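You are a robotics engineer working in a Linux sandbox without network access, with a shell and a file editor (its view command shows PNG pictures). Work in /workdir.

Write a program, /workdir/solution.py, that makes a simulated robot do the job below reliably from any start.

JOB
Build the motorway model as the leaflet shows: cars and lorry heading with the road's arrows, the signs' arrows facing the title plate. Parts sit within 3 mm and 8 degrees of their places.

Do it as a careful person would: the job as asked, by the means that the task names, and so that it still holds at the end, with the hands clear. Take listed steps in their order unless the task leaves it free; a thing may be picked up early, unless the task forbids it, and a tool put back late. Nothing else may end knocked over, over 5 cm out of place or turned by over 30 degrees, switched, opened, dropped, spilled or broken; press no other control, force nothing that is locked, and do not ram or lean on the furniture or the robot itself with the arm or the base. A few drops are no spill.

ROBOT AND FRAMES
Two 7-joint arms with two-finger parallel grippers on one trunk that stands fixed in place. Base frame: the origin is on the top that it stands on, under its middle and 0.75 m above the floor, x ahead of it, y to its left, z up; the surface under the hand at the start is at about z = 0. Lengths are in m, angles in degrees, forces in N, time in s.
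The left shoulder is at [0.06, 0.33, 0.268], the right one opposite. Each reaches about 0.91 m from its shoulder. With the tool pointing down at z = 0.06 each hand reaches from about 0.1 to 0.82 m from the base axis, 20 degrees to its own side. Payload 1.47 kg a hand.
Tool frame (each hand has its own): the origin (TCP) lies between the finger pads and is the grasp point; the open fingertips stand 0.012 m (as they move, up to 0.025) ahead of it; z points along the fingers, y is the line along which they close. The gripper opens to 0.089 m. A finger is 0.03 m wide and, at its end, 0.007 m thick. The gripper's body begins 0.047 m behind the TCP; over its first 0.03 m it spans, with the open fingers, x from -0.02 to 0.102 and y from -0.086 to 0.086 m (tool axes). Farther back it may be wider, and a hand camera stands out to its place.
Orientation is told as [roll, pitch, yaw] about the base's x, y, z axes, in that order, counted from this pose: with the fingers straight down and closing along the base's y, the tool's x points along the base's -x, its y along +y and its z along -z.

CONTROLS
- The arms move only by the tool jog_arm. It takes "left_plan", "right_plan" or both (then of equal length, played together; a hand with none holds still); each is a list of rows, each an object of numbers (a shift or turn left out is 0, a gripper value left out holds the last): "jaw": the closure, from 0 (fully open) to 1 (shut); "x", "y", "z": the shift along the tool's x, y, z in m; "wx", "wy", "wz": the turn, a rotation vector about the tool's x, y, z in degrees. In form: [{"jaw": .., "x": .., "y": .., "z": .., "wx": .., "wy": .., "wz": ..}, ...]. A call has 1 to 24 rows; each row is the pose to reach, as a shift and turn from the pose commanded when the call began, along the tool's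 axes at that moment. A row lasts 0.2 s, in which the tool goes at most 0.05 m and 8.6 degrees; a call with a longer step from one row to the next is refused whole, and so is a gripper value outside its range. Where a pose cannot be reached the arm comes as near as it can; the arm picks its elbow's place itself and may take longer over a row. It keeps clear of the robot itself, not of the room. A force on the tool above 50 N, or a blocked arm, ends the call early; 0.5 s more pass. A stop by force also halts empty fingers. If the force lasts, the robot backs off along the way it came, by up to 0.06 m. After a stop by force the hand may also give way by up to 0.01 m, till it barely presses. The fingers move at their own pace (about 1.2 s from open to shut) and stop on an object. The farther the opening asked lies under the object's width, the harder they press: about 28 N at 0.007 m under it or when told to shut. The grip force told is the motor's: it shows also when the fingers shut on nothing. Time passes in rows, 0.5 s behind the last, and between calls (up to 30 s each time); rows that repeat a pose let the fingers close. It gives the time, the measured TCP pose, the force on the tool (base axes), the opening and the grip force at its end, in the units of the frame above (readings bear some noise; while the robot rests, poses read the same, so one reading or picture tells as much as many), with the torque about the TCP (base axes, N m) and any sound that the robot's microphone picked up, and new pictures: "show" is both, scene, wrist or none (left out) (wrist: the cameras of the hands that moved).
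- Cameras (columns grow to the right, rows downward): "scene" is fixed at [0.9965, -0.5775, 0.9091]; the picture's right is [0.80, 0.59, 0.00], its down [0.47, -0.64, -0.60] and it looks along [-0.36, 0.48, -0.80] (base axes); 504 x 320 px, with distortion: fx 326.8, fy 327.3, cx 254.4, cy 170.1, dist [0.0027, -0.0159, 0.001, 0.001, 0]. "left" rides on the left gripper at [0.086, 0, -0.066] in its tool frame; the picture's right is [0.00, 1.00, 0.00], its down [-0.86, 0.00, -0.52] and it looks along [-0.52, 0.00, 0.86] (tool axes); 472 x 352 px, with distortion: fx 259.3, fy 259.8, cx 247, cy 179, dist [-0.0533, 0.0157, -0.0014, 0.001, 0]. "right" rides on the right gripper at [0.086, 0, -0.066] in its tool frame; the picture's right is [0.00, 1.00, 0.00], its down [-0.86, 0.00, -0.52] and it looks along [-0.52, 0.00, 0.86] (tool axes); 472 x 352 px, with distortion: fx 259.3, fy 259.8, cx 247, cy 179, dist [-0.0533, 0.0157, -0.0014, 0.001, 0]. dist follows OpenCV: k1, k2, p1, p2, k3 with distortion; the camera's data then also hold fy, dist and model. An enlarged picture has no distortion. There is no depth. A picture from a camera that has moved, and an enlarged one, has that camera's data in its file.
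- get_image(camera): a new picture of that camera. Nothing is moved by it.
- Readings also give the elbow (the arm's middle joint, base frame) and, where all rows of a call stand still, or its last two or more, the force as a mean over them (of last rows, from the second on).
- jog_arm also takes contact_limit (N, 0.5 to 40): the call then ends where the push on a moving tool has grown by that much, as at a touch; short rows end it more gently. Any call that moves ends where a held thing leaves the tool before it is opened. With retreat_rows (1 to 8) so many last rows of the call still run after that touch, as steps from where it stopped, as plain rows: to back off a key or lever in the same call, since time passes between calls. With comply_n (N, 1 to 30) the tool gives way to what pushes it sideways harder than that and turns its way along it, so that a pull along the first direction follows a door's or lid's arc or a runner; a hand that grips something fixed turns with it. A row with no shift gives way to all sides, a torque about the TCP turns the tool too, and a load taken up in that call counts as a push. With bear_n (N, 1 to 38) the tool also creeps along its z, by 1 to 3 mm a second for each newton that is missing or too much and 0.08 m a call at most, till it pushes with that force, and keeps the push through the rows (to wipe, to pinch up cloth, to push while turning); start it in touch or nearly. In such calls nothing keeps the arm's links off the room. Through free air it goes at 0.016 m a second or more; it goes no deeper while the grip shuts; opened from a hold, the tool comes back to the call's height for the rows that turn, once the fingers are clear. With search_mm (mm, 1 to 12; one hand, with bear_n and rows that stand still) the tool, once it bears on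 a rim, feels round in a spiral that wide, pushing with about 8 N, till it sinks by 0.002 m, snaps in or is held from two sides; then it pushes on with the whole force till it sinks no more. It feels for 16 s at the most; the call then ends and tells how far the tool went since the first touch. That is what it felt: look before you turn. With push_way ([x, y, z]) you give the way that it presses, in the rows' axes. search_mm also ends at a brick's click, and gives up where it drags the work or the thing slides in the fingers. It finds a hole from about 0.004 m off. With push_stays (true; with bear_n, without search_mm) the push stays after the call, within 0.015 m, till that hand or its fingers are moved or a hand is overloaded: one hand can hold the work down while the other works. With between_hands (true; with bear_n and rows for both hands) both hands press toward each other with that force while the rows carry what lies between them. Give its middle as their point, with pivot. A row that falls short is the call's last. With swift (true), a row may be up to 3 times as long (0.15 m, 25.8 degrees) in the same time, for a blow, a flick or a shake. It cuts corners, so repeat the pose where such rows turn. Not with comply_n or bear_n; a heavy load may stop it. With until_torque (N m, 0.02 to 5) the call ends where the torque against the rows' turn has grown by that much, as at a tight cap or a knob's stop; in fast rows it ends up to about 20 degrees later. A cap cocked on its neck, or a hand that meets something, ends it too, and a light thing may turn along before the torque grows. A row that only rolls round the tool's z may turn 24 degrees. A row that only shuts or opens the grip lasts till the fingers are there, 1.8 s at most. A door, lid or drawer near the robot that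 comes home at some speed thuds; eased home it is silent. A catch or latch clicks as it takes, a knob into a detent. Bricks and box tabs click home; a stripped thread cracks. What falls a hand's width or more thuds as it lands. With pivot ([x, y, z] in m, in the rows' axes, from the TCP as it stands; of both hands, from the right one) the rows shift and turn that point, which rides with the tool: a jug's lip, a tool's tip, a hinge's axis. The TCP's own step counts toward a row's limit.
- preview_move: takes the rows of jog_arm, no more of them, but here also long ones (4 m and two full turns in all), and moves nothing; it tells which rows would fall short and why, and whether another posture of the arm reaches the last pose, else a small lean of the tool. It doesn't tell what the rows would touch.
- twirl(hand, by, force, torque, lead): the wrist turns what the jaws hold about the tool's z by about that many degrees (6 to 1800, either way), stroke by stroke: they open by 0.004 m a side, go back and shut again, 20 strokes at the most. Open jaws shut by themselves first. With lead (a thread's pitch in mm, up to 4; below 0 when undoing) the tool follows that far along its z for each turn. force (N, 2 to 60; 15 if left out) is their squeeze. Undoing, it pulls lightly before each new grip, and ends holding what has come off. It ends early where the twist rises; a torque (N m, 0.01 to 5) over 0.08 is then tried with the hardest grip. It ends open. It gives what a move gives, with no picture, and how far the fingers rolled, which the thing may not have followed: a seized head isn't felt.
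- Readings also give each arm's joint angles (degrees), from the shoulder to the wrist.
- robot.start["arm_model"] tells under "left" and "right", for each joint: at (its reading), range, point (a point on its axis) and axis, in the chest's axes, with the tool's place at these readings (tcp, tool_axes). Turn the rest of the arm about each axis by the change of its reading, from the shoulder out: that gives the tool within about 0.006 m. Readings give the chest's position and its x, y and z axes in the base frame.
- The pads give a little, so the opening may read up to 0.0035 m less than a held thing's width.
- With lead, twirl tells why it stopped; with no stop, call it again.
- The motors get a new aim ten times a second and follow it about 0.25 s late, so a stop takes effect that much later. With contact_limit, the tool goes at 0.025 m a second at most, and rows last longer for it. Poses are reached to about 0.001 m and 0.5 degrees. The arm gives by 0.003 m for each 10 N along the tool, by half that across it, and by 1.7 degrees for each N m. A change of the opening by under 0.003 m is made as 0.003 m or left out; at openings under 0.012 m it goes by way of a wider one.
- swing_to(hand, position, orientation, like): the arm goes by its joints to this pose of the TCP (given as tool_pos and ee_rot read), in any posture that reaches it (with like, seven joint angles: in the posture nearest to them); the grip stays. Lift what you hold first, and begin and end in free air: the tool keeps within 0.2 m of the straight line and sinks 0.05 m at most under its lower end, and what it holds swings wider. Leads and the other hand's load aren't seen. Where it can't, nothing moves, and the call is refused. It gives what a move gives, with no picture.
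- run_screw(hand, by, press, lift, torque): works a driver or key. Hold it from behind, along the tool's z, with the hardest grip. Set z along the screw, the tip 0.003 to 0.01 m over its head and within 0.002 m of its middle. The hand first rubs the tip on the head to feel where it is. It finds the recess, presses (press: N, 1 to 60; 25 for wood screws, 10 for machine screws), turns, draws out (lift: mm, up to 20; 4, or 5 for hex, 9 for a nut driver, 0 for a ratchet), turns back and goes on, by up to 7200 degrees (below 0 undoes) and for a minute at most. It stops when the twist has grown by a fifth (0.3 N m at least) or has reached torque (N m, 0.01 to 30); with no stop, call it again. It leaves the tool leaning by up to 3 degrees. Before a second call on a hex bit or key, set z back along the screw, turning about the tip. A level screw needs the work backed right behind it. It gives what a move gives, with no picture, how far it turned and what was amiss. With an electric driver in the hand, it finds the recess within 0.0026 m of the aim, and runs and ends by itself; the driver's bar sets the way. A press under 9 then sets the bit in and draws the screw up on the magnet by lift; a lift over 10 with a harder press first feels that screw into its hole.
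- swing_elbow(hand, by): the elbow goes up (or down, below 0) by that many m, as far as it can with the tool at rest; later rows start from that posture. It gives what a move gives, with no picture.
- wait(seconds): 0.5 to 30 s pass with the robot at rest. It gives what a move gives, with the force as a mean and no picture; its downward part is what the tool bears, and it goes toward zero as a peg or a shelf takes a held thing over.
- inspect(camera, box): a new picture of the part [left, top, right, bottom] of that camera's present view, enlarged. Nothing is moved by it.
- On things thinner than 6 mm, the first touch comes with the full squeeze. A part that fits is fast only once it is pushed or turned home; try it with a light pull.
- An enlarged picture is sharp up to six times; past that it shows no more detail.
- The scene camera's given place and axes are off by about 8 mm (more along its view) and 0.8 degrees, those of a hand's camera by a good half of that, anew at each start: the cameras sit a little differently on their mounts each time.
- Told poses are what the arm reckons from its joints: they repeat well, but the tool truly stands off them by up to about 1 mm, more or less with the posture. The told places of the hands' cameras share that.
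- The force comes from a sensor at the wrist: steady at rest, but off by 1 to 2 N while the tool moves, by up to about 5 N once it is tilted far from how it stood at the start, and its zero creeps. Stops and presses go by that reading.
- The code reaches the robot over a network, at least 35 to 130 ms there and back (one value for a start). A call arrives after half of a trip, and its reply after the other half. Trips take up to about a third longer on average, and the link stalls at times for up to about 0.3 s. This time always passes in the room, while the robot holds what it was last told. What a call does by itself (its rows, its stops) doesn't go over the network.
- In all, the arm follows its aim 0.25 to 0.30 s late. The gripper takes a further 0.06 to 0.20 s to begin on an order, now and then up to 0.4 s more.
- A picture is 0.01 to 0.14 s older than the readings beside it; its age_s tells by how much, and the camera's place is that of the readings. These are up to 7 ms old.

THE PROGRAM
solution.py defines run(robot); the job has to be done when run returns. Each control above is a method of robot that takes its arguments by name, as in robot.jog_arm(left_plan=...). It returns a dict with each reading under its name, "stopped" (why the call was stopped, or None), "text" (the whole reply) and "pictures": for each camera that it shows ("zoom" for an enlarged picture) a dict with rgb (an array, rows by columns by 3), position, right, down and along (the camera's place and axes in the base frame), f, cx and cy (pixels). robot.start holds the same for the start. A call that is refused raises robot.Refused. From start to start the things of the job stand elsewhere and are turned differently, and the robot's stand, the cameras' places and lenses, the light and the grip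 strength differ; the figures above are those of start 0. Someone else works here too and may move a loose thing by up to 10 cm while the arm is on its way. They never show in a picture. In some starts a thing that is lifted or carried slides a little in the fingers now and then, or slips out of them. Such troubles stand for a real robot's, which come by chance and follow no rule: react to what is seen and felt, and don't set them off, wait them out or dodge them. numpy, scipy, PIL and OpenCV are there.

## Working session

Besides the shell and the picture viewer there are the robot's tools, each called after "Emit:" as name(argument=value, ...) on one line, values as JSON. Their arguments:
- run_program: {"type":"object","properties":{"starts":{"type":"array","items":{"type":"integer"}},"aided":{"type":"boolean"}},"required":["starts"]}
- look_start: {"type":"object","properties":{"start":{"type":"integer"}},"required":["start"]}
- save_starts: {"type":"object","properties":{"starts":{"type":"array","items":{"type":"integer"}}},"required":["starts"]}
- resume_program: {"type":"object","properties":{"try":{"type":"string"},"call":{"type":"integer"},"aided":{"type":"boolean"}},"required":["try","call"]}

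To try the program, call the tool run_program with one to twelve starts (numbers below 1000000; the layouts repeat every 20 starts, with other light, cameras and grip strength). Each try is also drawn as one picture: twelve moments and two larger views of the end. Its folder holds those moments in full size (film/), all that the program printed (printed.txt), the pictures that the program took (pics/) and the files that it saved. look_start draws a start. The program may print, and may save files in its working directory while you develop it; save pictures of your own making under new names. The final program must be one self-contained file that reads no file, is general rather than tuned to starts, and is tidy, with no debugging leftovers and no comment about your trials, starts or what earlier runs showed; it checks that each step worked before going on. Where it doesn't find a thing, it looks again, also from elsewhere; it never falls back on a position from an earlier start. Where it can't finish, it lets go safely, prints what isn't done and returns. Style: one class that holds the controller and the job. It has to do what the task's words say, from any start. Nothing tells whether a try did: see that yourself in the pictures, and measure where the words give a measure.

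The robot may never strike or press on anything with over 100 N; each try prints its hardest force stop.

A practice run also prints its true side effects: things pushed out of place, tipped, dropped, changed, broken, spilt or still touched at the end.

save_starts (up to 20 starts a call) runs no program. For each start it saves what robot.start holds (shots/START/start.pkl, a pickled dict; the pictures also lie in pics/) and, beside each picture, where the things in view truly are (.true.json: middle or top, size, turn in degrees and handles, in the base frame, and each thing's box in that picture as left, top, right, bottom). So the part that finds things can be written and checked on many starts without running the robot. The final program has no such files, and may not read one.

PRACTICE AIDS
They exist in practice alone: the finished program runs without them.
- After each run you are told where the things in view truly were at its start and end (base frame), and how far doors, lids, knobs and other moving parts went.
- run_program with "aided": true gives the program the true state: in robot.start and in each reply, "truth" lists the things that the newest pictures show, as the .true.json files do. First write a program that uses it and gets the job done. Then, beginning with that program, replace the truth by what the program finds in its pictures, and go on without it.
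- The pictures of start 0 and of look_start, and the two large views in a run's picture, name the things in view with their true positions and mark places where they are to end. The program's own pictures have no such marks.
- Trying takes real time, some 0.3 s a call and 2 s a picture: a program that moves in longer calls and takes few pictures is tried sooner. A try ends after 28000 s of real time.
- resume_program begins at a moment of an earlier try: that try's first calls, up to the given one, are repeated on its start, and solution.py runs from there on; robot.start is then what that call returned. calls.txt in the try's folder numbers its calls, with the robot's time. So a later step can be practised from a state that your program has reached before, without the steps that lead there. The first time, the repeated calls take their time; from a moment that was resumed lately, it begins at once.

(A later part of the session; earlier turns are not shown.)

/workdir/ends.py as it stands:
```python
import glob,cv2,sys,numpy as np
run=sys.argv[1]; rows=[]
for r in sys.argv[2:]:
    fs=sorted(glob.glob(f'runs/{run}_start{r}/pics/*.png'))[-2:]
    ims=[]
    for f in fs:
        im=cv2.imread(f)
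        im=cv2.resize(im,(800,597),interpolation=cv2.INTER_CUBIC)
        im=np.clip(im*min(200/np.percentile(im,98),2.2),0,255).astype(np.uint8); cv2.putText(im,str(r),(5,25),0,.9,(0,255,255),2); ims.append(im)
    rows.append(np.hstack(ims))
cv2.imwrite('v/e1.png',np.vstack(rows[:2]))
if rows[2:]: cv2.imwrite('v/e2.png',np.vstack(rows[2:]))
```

View /workdir/runs/022_start117/film.png

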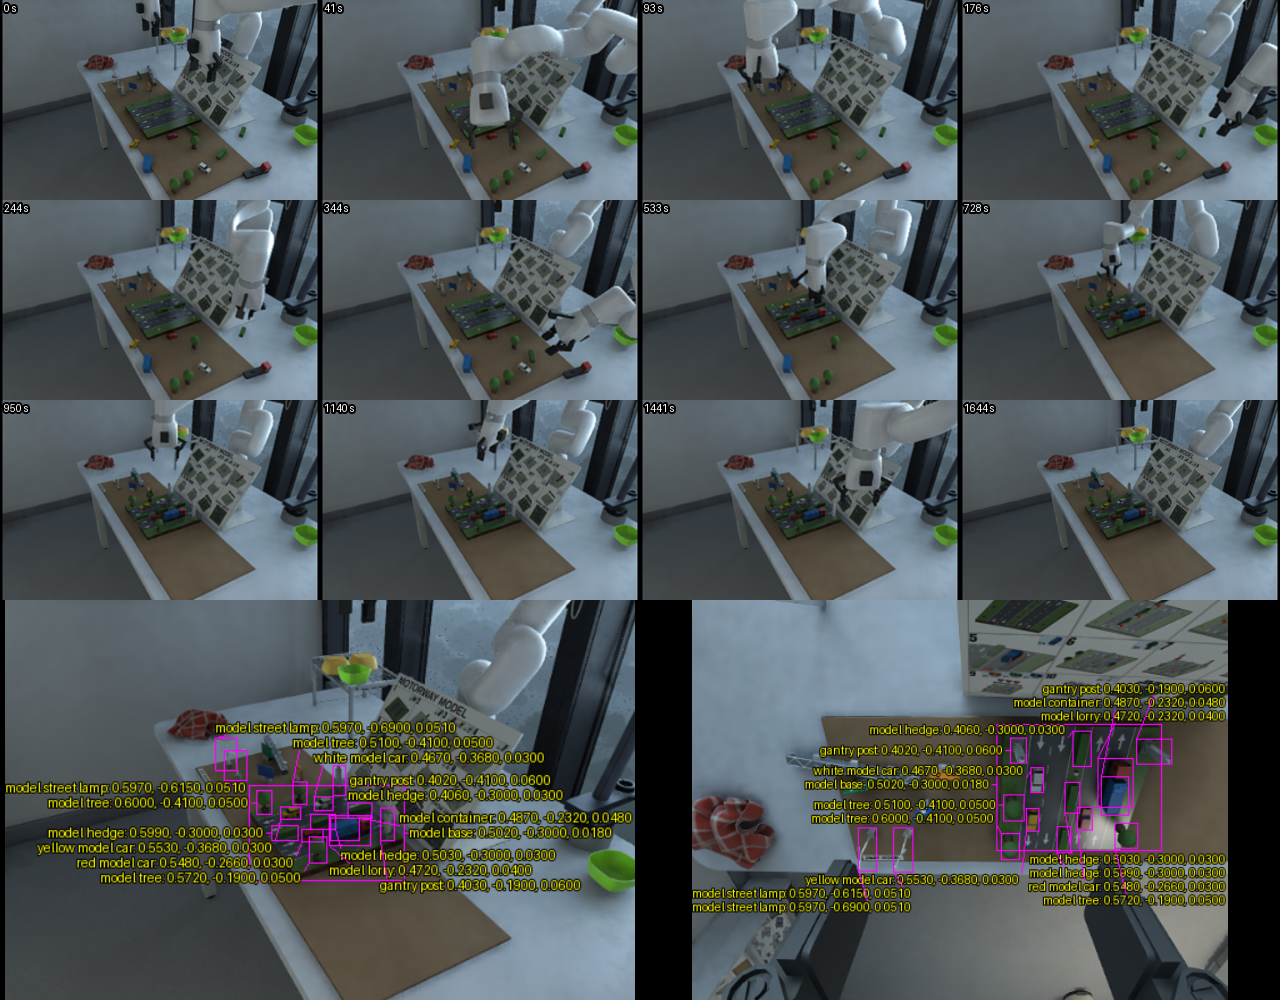

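```bash
cd /workdir; sed -n 1,520p src/f_builder.py
```

```text
# ---------------------------------------------------------------- the job

MAT_TOP, BASE_TOP = 0.006, 0.022
OVER_PARTS, OVER_ALL = 0.11, 0.31  # heights that clear any loose part, and anything on the bench
FOUND, CERTAIN = 0.36, 0.47  # scores at which a fit is believed, and believed without a search
SEARCH_REACH = (0.12, 0.3) + (2.0,) * 5  # how far from its last place a lost part is sought, in turn
SIGHTINGS = 4  # sightings of the base that have to agree to tell how a camera sits
TRIES = 18  # moves that one place may take
MARGIN = 0.008  # the room that is wished round the gripper at a grip
HOVER = 0.012  # how far over its peg a part is lined up
SEATED = 0.003  # a part that seems to stay higher than this is looked at again
PRESS = 9.0  # enough to push a part home, too little to drag the base along
BENCH_DEPTH = 0.7  # how far back from the middle of the mat there is room for the elbows
OTHER_ARM = np.array([[(-0.1, 0.19, 0.0), (0.21, 0.7, 0.7)]])  # the room that the left arm is parked in
LEAFLET_BULK = np.array([[(-0.212, 0.0, -0.15), (0.212, 0.304, 0.0)]])  # the board and its stand
OPEN_BENCH = np.array([[(-0.2, -0.48, -1.0), (0.42, 0.48, 1.0)],  # round the mat, in its axes
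                       [(-0.32, -0.36, -1.0), (0.0, 0.48, 1.0)]])


class Builder:
    """The two arms, what is known about the bench, and the job.

    A step that goes wrong raises InterruptedError and is planned afresh from what is then seen;
    RuntimeError ends the job."""

    def __init__(self, robot):
        self.robot = robot
        self.arms = [arm_model(robot.start, name) for name in HANDS]
        self.read(robot.start)
        kinds = kit()
        self.places = [Record(name=name, pose=shift(x * MM, y * MM, z * MM) @ turn("z", angle),
                              part=None, tries=0) for step in STEPS for name, x, y, z, angle in step]
        self.parts = [Record(name=place.name, kind=kinds[place.name], shape=kinds[place.name].shape,
                             pose=None, last=None, place=None, sure=False, fallen=False, since=0,
                             searches=2, doubts=0, stagings=0) for place in self.places]
        self.base = Record(shape=model_base([]), rest=shift(z=BASE_TOP), pose=None,
                           pegged=model_base(base_pegs()), pegs=build(base_pegs()))
        self.mat = Record(shape=work_mat(), rest=shift(z=MAT_TOP), pose=None)
        self.leaflet = Record(shape=leaflet(), pose=None)
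        self.leaflet.rest = turn("z", 90) @ resting(self.leaflet.shape, turn("x", 60))
        self.covariance = np.kron(np.eye(3), doubt(6, 0.6))  # of the base and the two lenses
        self.views, self.pictures = [], 0
        self.bumps = []  # where a tool met something that is not on the map
        self.lowest = OVER_ALL

    def run(self):
        try:
            self.get_bearings()
            while place := self.next_place():
                place.tries += 1
                if place.tries > TRIES:
                    raise RuntimeError(f"the {place.name} does not get to its place")
                self.attempt(self.work_on, place)
        except RuntimeError as trouble:
            print("Giving up:", trouble)
        self.finish()

    def attempt(self, step, *arguments):
        try:
            step(*arguments)
            return True
        except (InterruptedError, ValueError, self.robot.Refused) as trouble:
            print("Setback:", trouble)
            return False

    def insist(self, step, *arguments):
        if not any(self.attempt(step, *arguments) for _ in range(4)):
            raise RuntimeError(f"cannot {step.__name__.replace('_', ' ')}")

    def next_place(self):
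        """The first empty place; the finished model is looked over before there is none."""
        if all(place.part for place in self.places):
            self.insist(self.look_model_over)
        for place in self.places[::-1]:
            if place.part and not place.part.sure and not self.holder():
                self.attempt(self.check_seat, place.part)
        return next((place for place in self.places if not place.part), None)

    def work_on(self, place):
        """One move towards filling a place."""
        if not self.holder():
            self.find_missing(place)
            for part in self.loose():
                if part.name == place.name and not part.sure:
                    self.identify(part)
        move = self.plan(place)
        if not move.arm:
            if self.holder():
                self.put_aside(self.holder())
            for part in self.loose():
                if part.name == place.name:
                    self.distrust(part)
            raise InterruptedError(f"no way to bring the {place.name}")
        if not move.arm.load:
            self.pick(move)
        if move.place:
            self.put_in_place(move)
        else:
            self.put_down(move)

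    def finish(self):
        """Lets go of what is held, clears the hands and tells what is not done."""
        for _ in range(3):
            if self.holder():
                self.attempt(self.put_aside, self.holder())
        if self.mat.pose is not None:
            for arm in self.arms * 2:
                self.attempt(self.park, arm)
        empty = [place.name for place in self.places if not place.part]
        print("Not in place: " + ", ".join(empty) if empty else "The model is built.")

    # ------------------------------------------------------------ what is known

    def holder(self):
        return next((arm for arm in self.arms if arm.load), None)

    def standing(self, but=None):
        return [part for part in self.parts if part.pose is not None and part is not but]

    def loose(self):
        return [part for part in self.standing() if not part.place]

    def missing(self):
        return [part for part in self.parts
                if part.pose is None and all(arm.load is not part for arm in self.arms)]

    def take_off_map(self, part):
        """Notes that a loose part is no longer where it stood."""
        part.last, part.pose, part.searches = part.pose, None, 0

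    def distrust(self, part):
        """Has a loose part that cannot be brought looked at anew, and every third time sought anew."""
        part.sure, part.since, part.doubts = False, self.pictures, part.doubts + 1
        if part.doubts % 3 == 0:
            part.kind.mirages.append(middle_of(part.shape, part.pose))
            self.take_off_map(part)

    def set_base(self, pose):
        """Notes where the base is, and so the parts on it."""
        for part in self.standing():
            if part.place:
                part.pose = pose @ inverse(self.base.pose) @ part.pose
        self.base.pose = pose

    def floor(self, points):
        """The height of the base, the mat or the bench under each point."""
        height = np.zeros(points.shape[:-1])
        for thing in (self.mat, self.base):
            over = np.abs(carry(inverse(thing.pose), points)[..., :2]) < thing.shape.size[:2] / 2
            height[over.all(-1)] = thing.rest[2, 3]
        return height

    def off_mat(self, points):
        return box_gap(carry(inverse(self.mat.pose), points * [1, 1, 0]), self.mat.shape.box)

    def obstacles(self, but=None):
        return [(thing.shape, thing.pose) for thing in (self.leaflet, *self.standing(but))
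                if thing.pose is not None]

    # ------------------------------------------------------------ moving

    def read(self, reply):
        """Takes in the readings; tells why the call was stopped, if it was."""
        for arm in self.arms:
            turned = Rotation.from_euler("xyz", reply[f"{arm.name}_ee_rot"], degrees=True)
            arm.pose = frame(reply[f"{arm.name}_tool_pos"], turned.as_matrix()) @ DOWN
            arm.joints = np.radians(reply[f"{arm.name}_joint angles"])
            arm.opening = reply[f"{arm.name}_grip_width"]
        return reply["stopped"]

    def arrive(self, arm, target, reply):
        """Takes in the reply to a move, and notes the aim from which the next rows count."""
        stopped = self.read(reply)
        distance, angle = apart(target, arm.pose)
        there = not stopped and distance < 2 * MM and angle < 1.5
        arm.aim = nudged(target, 0.35 * offset(target, arm.pose)) if there else arm.pose
        return stopped

    def play(self, arm, rows, **options):
        return self.robot.jog_arm(**{f"{arm.name}_plan": rows}, **options)

    def jog(self, arm, poses, stride=0.04, **options):
        """Leads the tool through some poses; tells why it was stopped, if it was."""
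        steps = in_steps(arm.aim, poses, stride)
        for some in np.split(steps, range(23, len(steps), 23)):
            rows = offset(arm.aim, some) * np.repeat([1, 180 / np.pi], 3)
            rows = [dict(zip(("x", "y", "z", "wx", "wy", "wz"), row)) for row in rows.tolist()]
            if stopped := self.arrive(arm, some[-1], self.play(arm, rows, **options)):
                return stopped
        return None

    def swing(self, arm, way):
        """Follows rows of joint angles; tells why it was stopped, if it was."""
        tools = forward(arm, way)[0]
        turned = Rotation.from_matrix((tools[-1] @ DOWN)[:3, :3]).as_euler("xyz", degrees=True)
        try:
            return self.arrive(arm, tools[-1], self.robot.swing_to(
                hand=arm.name, position=tools[-1, :3, 3].tolist(), orientation=turned.tolist(),
                like=np.degrees(way[-1]).tolist()))
        except self.robot.Refused as refusal:
            return self.jog(arm, tools) if np.ptp(way[:, 2]) < 0.3 else str(refusal)

    def open_to(self, arm, opening):
        if abs(arm.opening - opening) > 3 * MM:
            self.read(self.play(arm, [{"jaw": float(np.clip(1 - opening / FULL_OPENING, 0, 1))}]))

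    def elbow_room(self, arm, joints):
        """The share of the wished distance from the wall and the leaflet that the arm's links keep.
        Till the leaflet is found, the bracket of the upper arm has to point backwards."""
        balls = links(arm, joints)
        to_wall = balls[..., 0].min(1) - LINK_RADIUS - (self.mat.pose[0, 3] - BENCH_DEPTH)
        if self.leaflet.pose is None:
            return np.minimum(to_wall / 0.05, (50 - np.abs(np.degrees(joints[:, 0]) - 55)) / 10)
        to_board = box_gap(carry(inverse(self.leaflet.pose), balls), self.leaflet.shape.box).min(1)
        return np.minimum(to_wall / 0.05, (to_board - LINK_RADIUS) / 0.02)

    def stance(self, arm, tools, back, near=None, twist=0.0):
        """Joint angles for tool poses, with their strain and elbow room. These count also where
        the tool is drawn back so far."""
        joints, strain = reach(arm, tools, near, np.radians(twist))
        share = self.elbow_room(arm, joints)
        if back:
            drawn, extra = reach(arm, tools @ shift(z=-back), joints)
            strain += 0.5 * extra + 8 * (drawn - joints)[:, 4] ** 2
            share = np.minimum(share, self.elbow_room(arm, drawn))
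        return joints, strain, share

    def posture(self, arm, tools, back):
        """The best stance for each tool pose; the upper arm is twisted where it would else be
        cramped."""
        joints, strain, share = self.stance(arm, tools, back)
        for twist, extra in TWISTS:
            rows = np.flatnonzero(np.isfinite(strain) & (shortfall(share) > extra))
            if len(rows):
                other, cost, spare = self.stance(arm, tools[rows], back, twist=twist)
                better = cost + extra + shortfall(spare) < strain[rows] + shortfall(share[rows])
                rows = rows[better]
                joints[rows], strain[rows], share[rows] = other[better], cost[better] + extra, spare[better]
        return joints, strain, share

    def room(self, arm, tools, joints, boxes, wish, but=None):
        """The share of the wished distance from all things that the arm keeps at each pose. The
        load counts unless it is the part to leave out."""
        load = carry(tools, cargo(arm, but))
        points = np.concatenate([carry(tools, lattice(boxes)), load], 1)
        gaps = [box_gap(carry(inverse(thing.pose), points), thing.shape.box)
                for thing in (self.mat, self.base)]
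        share = np.min(gaps + [points[..., 2]], axis=(0, 2)) / (wish - 5 * MM)
        mirror = [1, -np.sign(arm.points[0, 1]), 1]
        share = np.minimum(share, box_gap(points * mirror, OTHER_ARM).min(1) / 0.04)
        if self.leaflet.pose is not None:
            gap = box_gap(carry(inverse(self.leaflet.pose), points), LEAFLET_BULK).min(1)
            share = np.min([share, gap / (wish + 0.02), self.elbow_room(arm, joints)], axis=0)
        things = [(part.shape, part.pose) for part in self.standing(but)]
        for shape, pose in things + [(self.base.pegs, self.base.pose)]:
            seen = inverse(tools) @ pose
            near = gripper_gap(middle_of(shape, seen), boxes) < np.linalg.norm(shape.size) / 2 + wish
            if near.any():
                gap = gripper_gap(carry(seen[near], shape.cloud), boxes).min(1)
                share[near] = np.minimum(share[near], gap / wish)
            gap = box_gap(carry(inverse(pose), load), shape.box).min(1, initial=np.inf)
            share = np.minimum(share, gap / wish)
        return share

    def straying(self, tools, boxes):
        """How far the gripper gets from the mat while it is low, to where other things may stand."""
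        points = carry(tools, lattice(boxes)[::3])
        beyond = box_gap(carry(inverse(self.mat.pose), points), OPEN_BENCH)
        return np.minimum(beyond, np.maximum(OVER_ALL - points[..., 2], 0)).max(1)

    def hardship(self, arm, tools, boxes, wish, but=None, back=0.0, near=None):
        """The cost of each tool pose, infinite if it cannot be taken or drawn back from so far,
        and its joint angles, which may have to be near some others."""
        joints, cost, elbow = (self.posture(arm, tools, back) if near is None else
                               self.stance(arm, tools, back, near))
        for failed in arm.failures:
            distance, angle = apart(failed, tools)
            cost += 4 * np.exp(-(distance / 0.12) ** 2 - (angle / 25) ** 2)
        for bump in self.bumps:
            cost += 30 * np.exp(-(np.linalg.norm(tools[:, :3, 3] - bump, axis=1) / 0.07) ** 2)
        fine = np.flatnonzero(np.isfinite(cost))
        if len(fine):
            share = np.minimum(elbow[fine], self.room(arm, tools[fine], joints[fine], boxes, wish, but))
            cost[fine] += (np.where(share > 0.25, shortfall(share), np.inf)
                           + (self.straying(tools[fine], boxes) / 0.06) ** 2)
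        return cost, joints

    def effort(self, arm, tools):
        """The cost of being at each of some poses in free air, and its joint angles."""
        boxes = gripper(arm.opening)
        cost, joints = self.hardship(arm, tools, boxes, 0.03)
        cost[(tools[:, 2, 3] < self.lowest + 0.02) | (self.straying(tools, boxes) > 0.02)] = np.inf
        return cost + 10 * shortfall(self.elbow_room(arm, joints)), joints

    def easiest(self, arms, tools, costs):
        """The arm and the index of the tool pose for which the costs and the effort are least."""
        cheap, totals = np.argsort(costs)[:400], []
        for arm in arms:
            effort, joints = self.effort(arm, tools[cheap])
            totals.append(costs[cheap] + effort + 0.2 * np.abs(joints - arm.joints).max(1) + arm.parked)
        if not np.isfinite(np.min(totals)):
            raise InterruptedError("no pose to go to")
        which, best = np.unravel_index(np.argmin(totals), np.shape(totals))
        return arms[which], cheap[best]

    def ascent(self, arm, pose, joints, level):
        """The best way from a pose up to where all that the arm carries is above a level: straight
        up, or bending in towards the shoulder."""
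        boxes = gripper(arm.opening)
        rise = max(level - carry(pose, np.r_[lattice(boxes), cargo(arm)])[:, 2].min(), 0)
        inward = unit((arm.points[0] - pose[:3, 3]) * [1, 1, 0])
        done = np.linspace(0, 1, 3 + int(rise / 0.03))[1:, None]
        best = Record(cost=np.inf)
        for pull in (0, 0.06, 0.14, 0.24):
            if best.cost > 6 * pull:
                tools = frame(rise * UP * done * (2 - done) + pull * inward * done ** 2) @ pose
                way, strain = reach(arm, tools, joints)
                share = self.room(arm, tools, way, boxes, 0.01)
                cost = (6 * pull + strain.max() ** 0.5 + shortfall(share).mean()
                        + 2 * np.abs(way - joints)[:, 4].max() ** 2)
                if cost < best.cost:
                    best = Record(cost=cost, tools=tools if rise + pull > 0.004 else [], joints=way[-1])
        return best

    def route(self, arm, goal, joints):
        """The lowest good way to a pose with its joint angles: an ascent, swings and a descent.
        Half way, the upper arm may lean forward, to keep the elbow off the wall."""
        boxes = gripper(arm.opening)
        best = Record(cost=np.inf)
        for lean, level in product((0, 0.45), np.arange(self.lowest, 0.42, 0.055)):
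            cost = 8 * level + 4 * lean
            if best.cost < cost:
                continue
            up, down = self.ascent(arm, arm.pose, arm.joints, level), self.ascent(arm, goal, joints, level)
            cost += up.cost + down.cost
            if cost < best.cost:
                change = np.abs(up.joints - down.joints)
                middle = (up.joints + down.joints) / 2 + [0, lean, 0, -lean, 0, 0, 0]
                count = 2 + 2 * int(change.max() / 0.35)
                way = np.r_[np.linspace(up.joints, middle, count), np.linspace(middle, down.joints, count)]
                tools = forward(arm, way)[0]
                share = self.room(arm, tools, way, boxes, 0.03)
                astray = self.straying(tools, boxes).max()
                cost += 5 * shortfall(share.min()) + max(astray / 0.02 - 1, 0) ** 2
                if cost < best.cost and share.min() > min(0.45, share[0], share[-1]) - 0.05:
                    swings = 2 + 2 * int(change[0] / 2.6) if lean else 1 + int(change[0] / 1.3)
                    best = Record(cost=cost, up=up.tools, ways=np.array_split(way, swings), down=down.tools)
        return best

    def travel(self, arm, goal, onward=None):
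        """Takes the tool to a pose, with the other arm out of the way. The arm takes the posture
        that suits the pose to which it is to go on."""
        for other in self.arms:
            if other is not arm:
                self.park(other)
        arm.parked = False
        self.move_to(arm, goal, onward)

    def move_to(self, arm, goal, onward=None):
        final, back = (goal, 0) if onward is None else (onward, DRAW_BACK)
        joints = reach(arm, goal[None], self.posture(arm, final[None], back)[0])[0][0]
        route = self.route(arm, goal, joints)
        stopped = "no free way"
        if np.isfinite(route.cost):
            stopped = self.jog(arm, route.up) if len(route.up) else None
            if not stopped and len(route.up) and np.abs(arm.joints - route.ways[0][0]).max() > 0.4:
                return self.move_to(arm, goal, onward)
            for way in route.ways:
                stopped = stopped or self.swing(arm, way)
            if np.abs(arm.joints - route.ways[-1][-1]).max() > 0.8:
                stopped = stopped or "it took another posture"
            if len(route.down) and not stopped:
                stopped = self.descend(arm, [*route.down[-2::-1], goal], final)
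        distance, angle = apart(arm.pose, goal)
        if stopped or distance > 0.008 or angle > 4:
            if arm.load:
                self.check_load(arm, self.picture(arm))
            arm.failures.append(final)
            raise InterruptedError(f"the {arm.name} arm did not get there: {stopped or 'it fell short'}")

    def descend(self, arm, poses, final):
        """Comes down through some poses: with care where other things may stand, and never again
        where one is met. Tells why the tool was stopped, if it was."""
        if self.straying(np.array(poses[-1:]), gripper(arm.opening))[0] < 0.01:
            return self.jog(arm, poses)
        stopped = self.jog(arm, poses, contact_limit=9)
        if stopped:
            self.bumps += [arm.pose[:3, 3], final[:3, 3]]
            self.jog(arm, [shift(z=0.02) @ arm.pose])
        return stopped

    def park(self, arm):
        """Puts the hand high up on its own side."""
        if not arm.parked:
            outward = turn("z", np.array([50, 30, 10]) * np.sign(arm.points[0, 1]))[:, None]
            tools = frame(arm.points[0]) @ outward @ shift(0.3, 0, 0.16) @ turn("z", range(0, 360, 15))
            tools = tools.reshape(-1, 4, 4) @ DOWN
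            best = tools[self.easiest([arm], tools, np.repeat([0, 0.7, 2], 24))[1]]
            self.move_to(arm, best)
            arm.parked = True

    # ------------------------------------------------------------ looking

    def picture(self, arm, zoom=1.0):
        """A view from the hand's camera, once the arm is at rest."""
        self.read(self.robot.wait(seconds=0.5))
        middle = np.array(self.robot.start["pictures"][arm.name]["rgb"].shape[1::-1]) / 2
        box = np.r_[middle - middle / zoom, middle + middle / zoom].tolist()
        reply = (self.robot.inspect(camera=arm.name, box=box) if zoom > 1 else
                 self.robot.get_image(camera=arm.name))
        view = develop(reply["pictures"]["zoom" if zoom > 1 else arm.name], arm.cast)
        view.arm, view.tool, view.number = arm, arm.pose, self.pictures
        view.pose = arm.pose @ arm.mount @ arm.lens
        view.blockers = [(fingers(round(arm.opening / MM)), arm.pose)]
        if arm.load:
            view.blockers.append((arm.load.shape, arm.pose @ arm.held))
        for older in self.views:
            older.maps.clear()
        self.views, self.pictures = self.views[-39:] + [view], self.pictures + 1
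        return view

    def staged(self, view, but=None):
        """The view with all that is known to stand in it, but one part."""
        return with_blockers(view, view.blockers + self.obstacles(but))

    def look(self, arms, tools, costs, zoom):
        """A view from the cheapest of some tool poses; each may have a zoom of its own."""
        arm, best = self.easiest(arms, tools, costs)
        self.travel(arm, tools[best])
        return self.picture(arm, np.broadcast_to(zoom, len(tools))[best])

    def look_at(self, part, normals):
        """A close view of a part, as square as may be onto a face with one of these normals."""
        middle = middle_of(part.shape, part.pose)
        tools = viewpoints(middle, (0.2, 0.27, 0.34, 0.41), (10, 35, 50))
        sights = (tools @ shift(*CAMERA))[:, :3, 3] - middle
        facing, distances = (unit(sights) @ np.transpose(normals)).max(1), np.linalg.norm(sights, axis=1)
        clear = unblocked(middle + sights, middle, self.obstacles(part)) & (facing > 0.45)
        costs = np.where(clear, 4 * (1 - facing) + 5 * distances + self.likeness(tools) / 3, np.inf)
        return self.look(self.arms, tools, costs, np.maximum(distances / 0.15, 1.7))

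    def likeness(self, tools):
        """A cost for seeing much the same as in the last few views."""
        cost = np.zeros(len(tools))
        for view in self.views[-3:]:
            distance, angle = apart(view.tool, tools)
            cost += 3 * np.maximum(1 - angle / 110, 0) * (distance < 0.4)
        return cost

    def get_bearings(self):
        """Finds the base, the mat and the leaflet, and how the cameras sit on the hands."""
        self.insist(self.scan_scene)
        self.insist(self.find_leaflet)
        for arm in sorted(self.arms, key=self.base_distance):
            for _ in range(4 * SIGHTINGS):
                if arm.sightings < SIGHTINGS:
                    self.insist(self.sight_base, arm)
        found = best_fit(self.leaflet.shape, [self.leaflet.pose], self.views, (10, 10, 3),
                         (0.2, 0.2, 3), (6, 4, 2))
        self.leaflet.pose = levelled(self.leaflet.rest, found.pose)
        self.fit_mat([shift(x=x) for x in (0, 0.03, -0.03, 0.06, -0.06, 0.09, -0.09)])

    def base_distance(self, arm):
        return np.linalg.norm(arm.points[0] - self.base.pose[:3, 3])

    def scan_scene(self):
        """Rough places of the base and the mat from the scene camera."""
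        reply = self.robot.get_image(camera="scene") if self.pictures else self.robot.start
        views, self.pictures = [develop(reply["pictures"]["scene"])], self.pictures + 1
        spots = grid((0.52, 0, 0), (0.25, 0.6), 0.008)
        found = seek(self.base.shape, self.base.rest, 180, spots, views, 0.008)
        if found.score < 0.25:
            raise InterruptedError("the scene camera does not show the base")
        self.base.pose = levelled(self.base.rest, found.pose)
        spots = grid(self.base.pose[:3, 3] * [1, 1, 0], (0.07, 0.15), 0.012)
        found = seek(self.mat.shape, turn("z", -20) @ self.mat.rest, 40, spots, views, 0.012)
        self.mat.pose = levelled(self.mat.rest, found.pose)

    def fit_mat(self, shifts):
        """Finds the mat's edges in the hands' views, setting out from some shifts of its pose."""
        found = best_fit(self.mat.shape, self.mat.pose @ np.array(shifts),
                         [self.staged(view) for view in self.views], (30, 30, 1), (0.1, 0.1, 4),
                         (16, 10, 6, 3, 1.5))
        self.mat.pose = levelled(self.mat.rest, found.pose)

    def find_leaflet(self):
        """Looks back from high up for the leaflet, which stands behind the mat and faces it."""
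        behind = (self.mat.pose @ shift(x=-0.3))[:3, 3] * [1, 1, 0]
        tools = viewpoints(behind + 0.13 * UP, 0.42, (20, 30, 40))
        backward = tools[:, :3, 0] @ self.mat.pose[:3, 0]
        view = self.look(self.arms, tools, self.likeness(tools) - 3 * backward ** 3, 1.0)
        found = seek(self.leaflet.shape, turn("z", heading(self.mat.pose) - 30) @ self.leaflet.rest, 60,
                     grid(behind, (0.12, 0.25), 0.01), [view], 0.01)
        if found.score < 0.25:
            raise InterruptedError("the leaflet is not to be seen")
        self.leaflet.pose, self.lowest = levelled(self.leaflet.rest, found.pose), OVER_PARTS

    def sight_base(self, arm):
        """Finds the base in a new view, and learns from it how the camera sits and tints."""
        if not arm.load:
            self.open_to(arm, FULL_OPENING)
        middle = self.base.pose[:3, 3]
        tools = viewpoints(middle, (0.28, 0.38), (0, 15, 30, 45))
        costs = self.likeness(tools) + 10 * np.linalg.norm(tools[:, :3, 3] - middle, axis=1)
        view = self.look([arm], tools, costs, 1.0)
        views, spots = [self.staged(view)], grid(middle * [1, 1, 0], 0.13, 0.007)
        rough = seek(self.base.shape, self.base.rest, 180, spots, views, 0.007)
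        along_road = rough.pose @ frame(grid(0, (0, 0.06), 0.007))
        rough = best_fit(self.base.shape, [self.base.pose, *along_road], views, 5, 1, (4, 3, 2, 1, 0.6))
        fits = [best_fit(self.base.pegged, [rough.pose @ way], views, 5, 1, (3, 2, 1, 0.5, 0.4))
                for way in turn("z", (0, 180))]
        if any(place.part for place in self.places):
            found = min(fits, key=lambda found: apart(self.base.pose, found.pose)[1])
        else:
            found = max(fits, key=lambda found: appraise(self.base.pegs, found.pose, views).edges)
        if found.support < 0.6:
            raise InterruptedError("the base is not to be seen")
        self.calibrate(view, found)
```

```bash
cd /workdir; python3 ends.py 022 118 119 120 117; grep -n "inspect\|get_image" runs/022_start117/calls.txt | awk '{print $1,$2,$3,$4,$5,$6}' | sed -n 95,150p; ls runs/022_start117/pics/*.png | sed -n 95,150p | xargs -n1 basename | tr '\n' ' '
```

```text
454:454 757.5 s inspect  
457:457 760.8 s inspect  
460:460 793.2 s inspect  
463:463 795.6 s inspect  
466:466 799.4 s inspect  
469:469 803.1 s inspect  
472:472 806.7 s inspect  
475:475 810.7 s inspect  
478:478 814.4 s inspect  
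481:481 820.5 s inspect  
484:484 823.0 s inspect  
487:487 826.2 s inspect  
490:490 830.2 s inspect  
493:493 832.3 s inspect  
496:496 837.9 s inspect  
499:499 840.4 s inspect  
502:502 843.4 s inspect  
505:505 847.2 s inspect  
508:508 849.5 s inspect  
511:511 851.9 s inspect  
517:517 861.8 s inspect  
520:520 865.3 s inspect  
523:523 869.1 s inspect  
526:526 902.3 s inspect  
529:529 904.7 s inspect  
532:532 908.5 s inspect  
535:535 913.0 s inspect  
541:541 922.3 s inspect  
544:544 925.3 s inspect  
547:547 927.9 s inspect  
550:550 930.9 s inspect  
553:553 933.6 s inspect  
556:556 936.7 s inspect  
559:559 941.4 s inspect  
562:562 945.1 s inspect  
565:565 948.5 s inspect  
568:568 951.5 s inspect  
571:571 954.5 s inspect  
574:574 956.6 s inspect  
577:577 958.9 s inspect  
580:580 961.1 s inspect  
583:583 966.3 s inspect  
586:586 969.1 s inspect  
589:589 972.2 s inspect  
592:592 1005.2 s inspect  
595:595 1008.2 s inspect  
598:598 1037.6 s inspect  
601:601 1040.7 s inspect  
604:604 1044.2 s inspect  
607:607 1046.8 s inspect  
610:610 1050.1 s inspect  
613:613 1053.5 s inspect  
616:616 1055.8 s inspect  
619:619 1058.1 s inspect  
622:622 1060.8 s inspect  
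625:625 1062.9 s inspect  
491_zoom.png 494_zoom.png 497_zoom.png 500_zoom.png 503_zoom.png 507_zoom.png 510_zoom.png 513_zoom.png 516_zoom.png 519_zoom.png 522_zoom.png 525_zoom.png 528_zoom.png 531_zoom.png 534_zoom.png 537_zoom.png 540_zoom.png 544_zoom.png 547_zoom.png 550_zoom.png 553_zoom.png 556_zoom.png 559_zoom.png 565_zoom.png 568_zoom.png 571_zoom.png 575_zoom.png 578_zoom.png 581_zoom.png 584_zoom.png 590_zoom.png 593_zoom.png 596_zoom.png 599_zoom.png 602_zoom.png 605_zoom.png 608_zoom.png 611_zoom.png 614_zoom.png 618_zoom.png 621_zoom.png 624_zoom.png 627_zoom.png 630_zoom.png 633_zoom.png 636_zoom.png 639_zoom.png 643_zoom.png 646_zoom.png 649_zoom.png 652_zoom.png 655_zoom.png 658_zoom.png 661_zoom.png 664_zoom.png 667_zoom.png 
```

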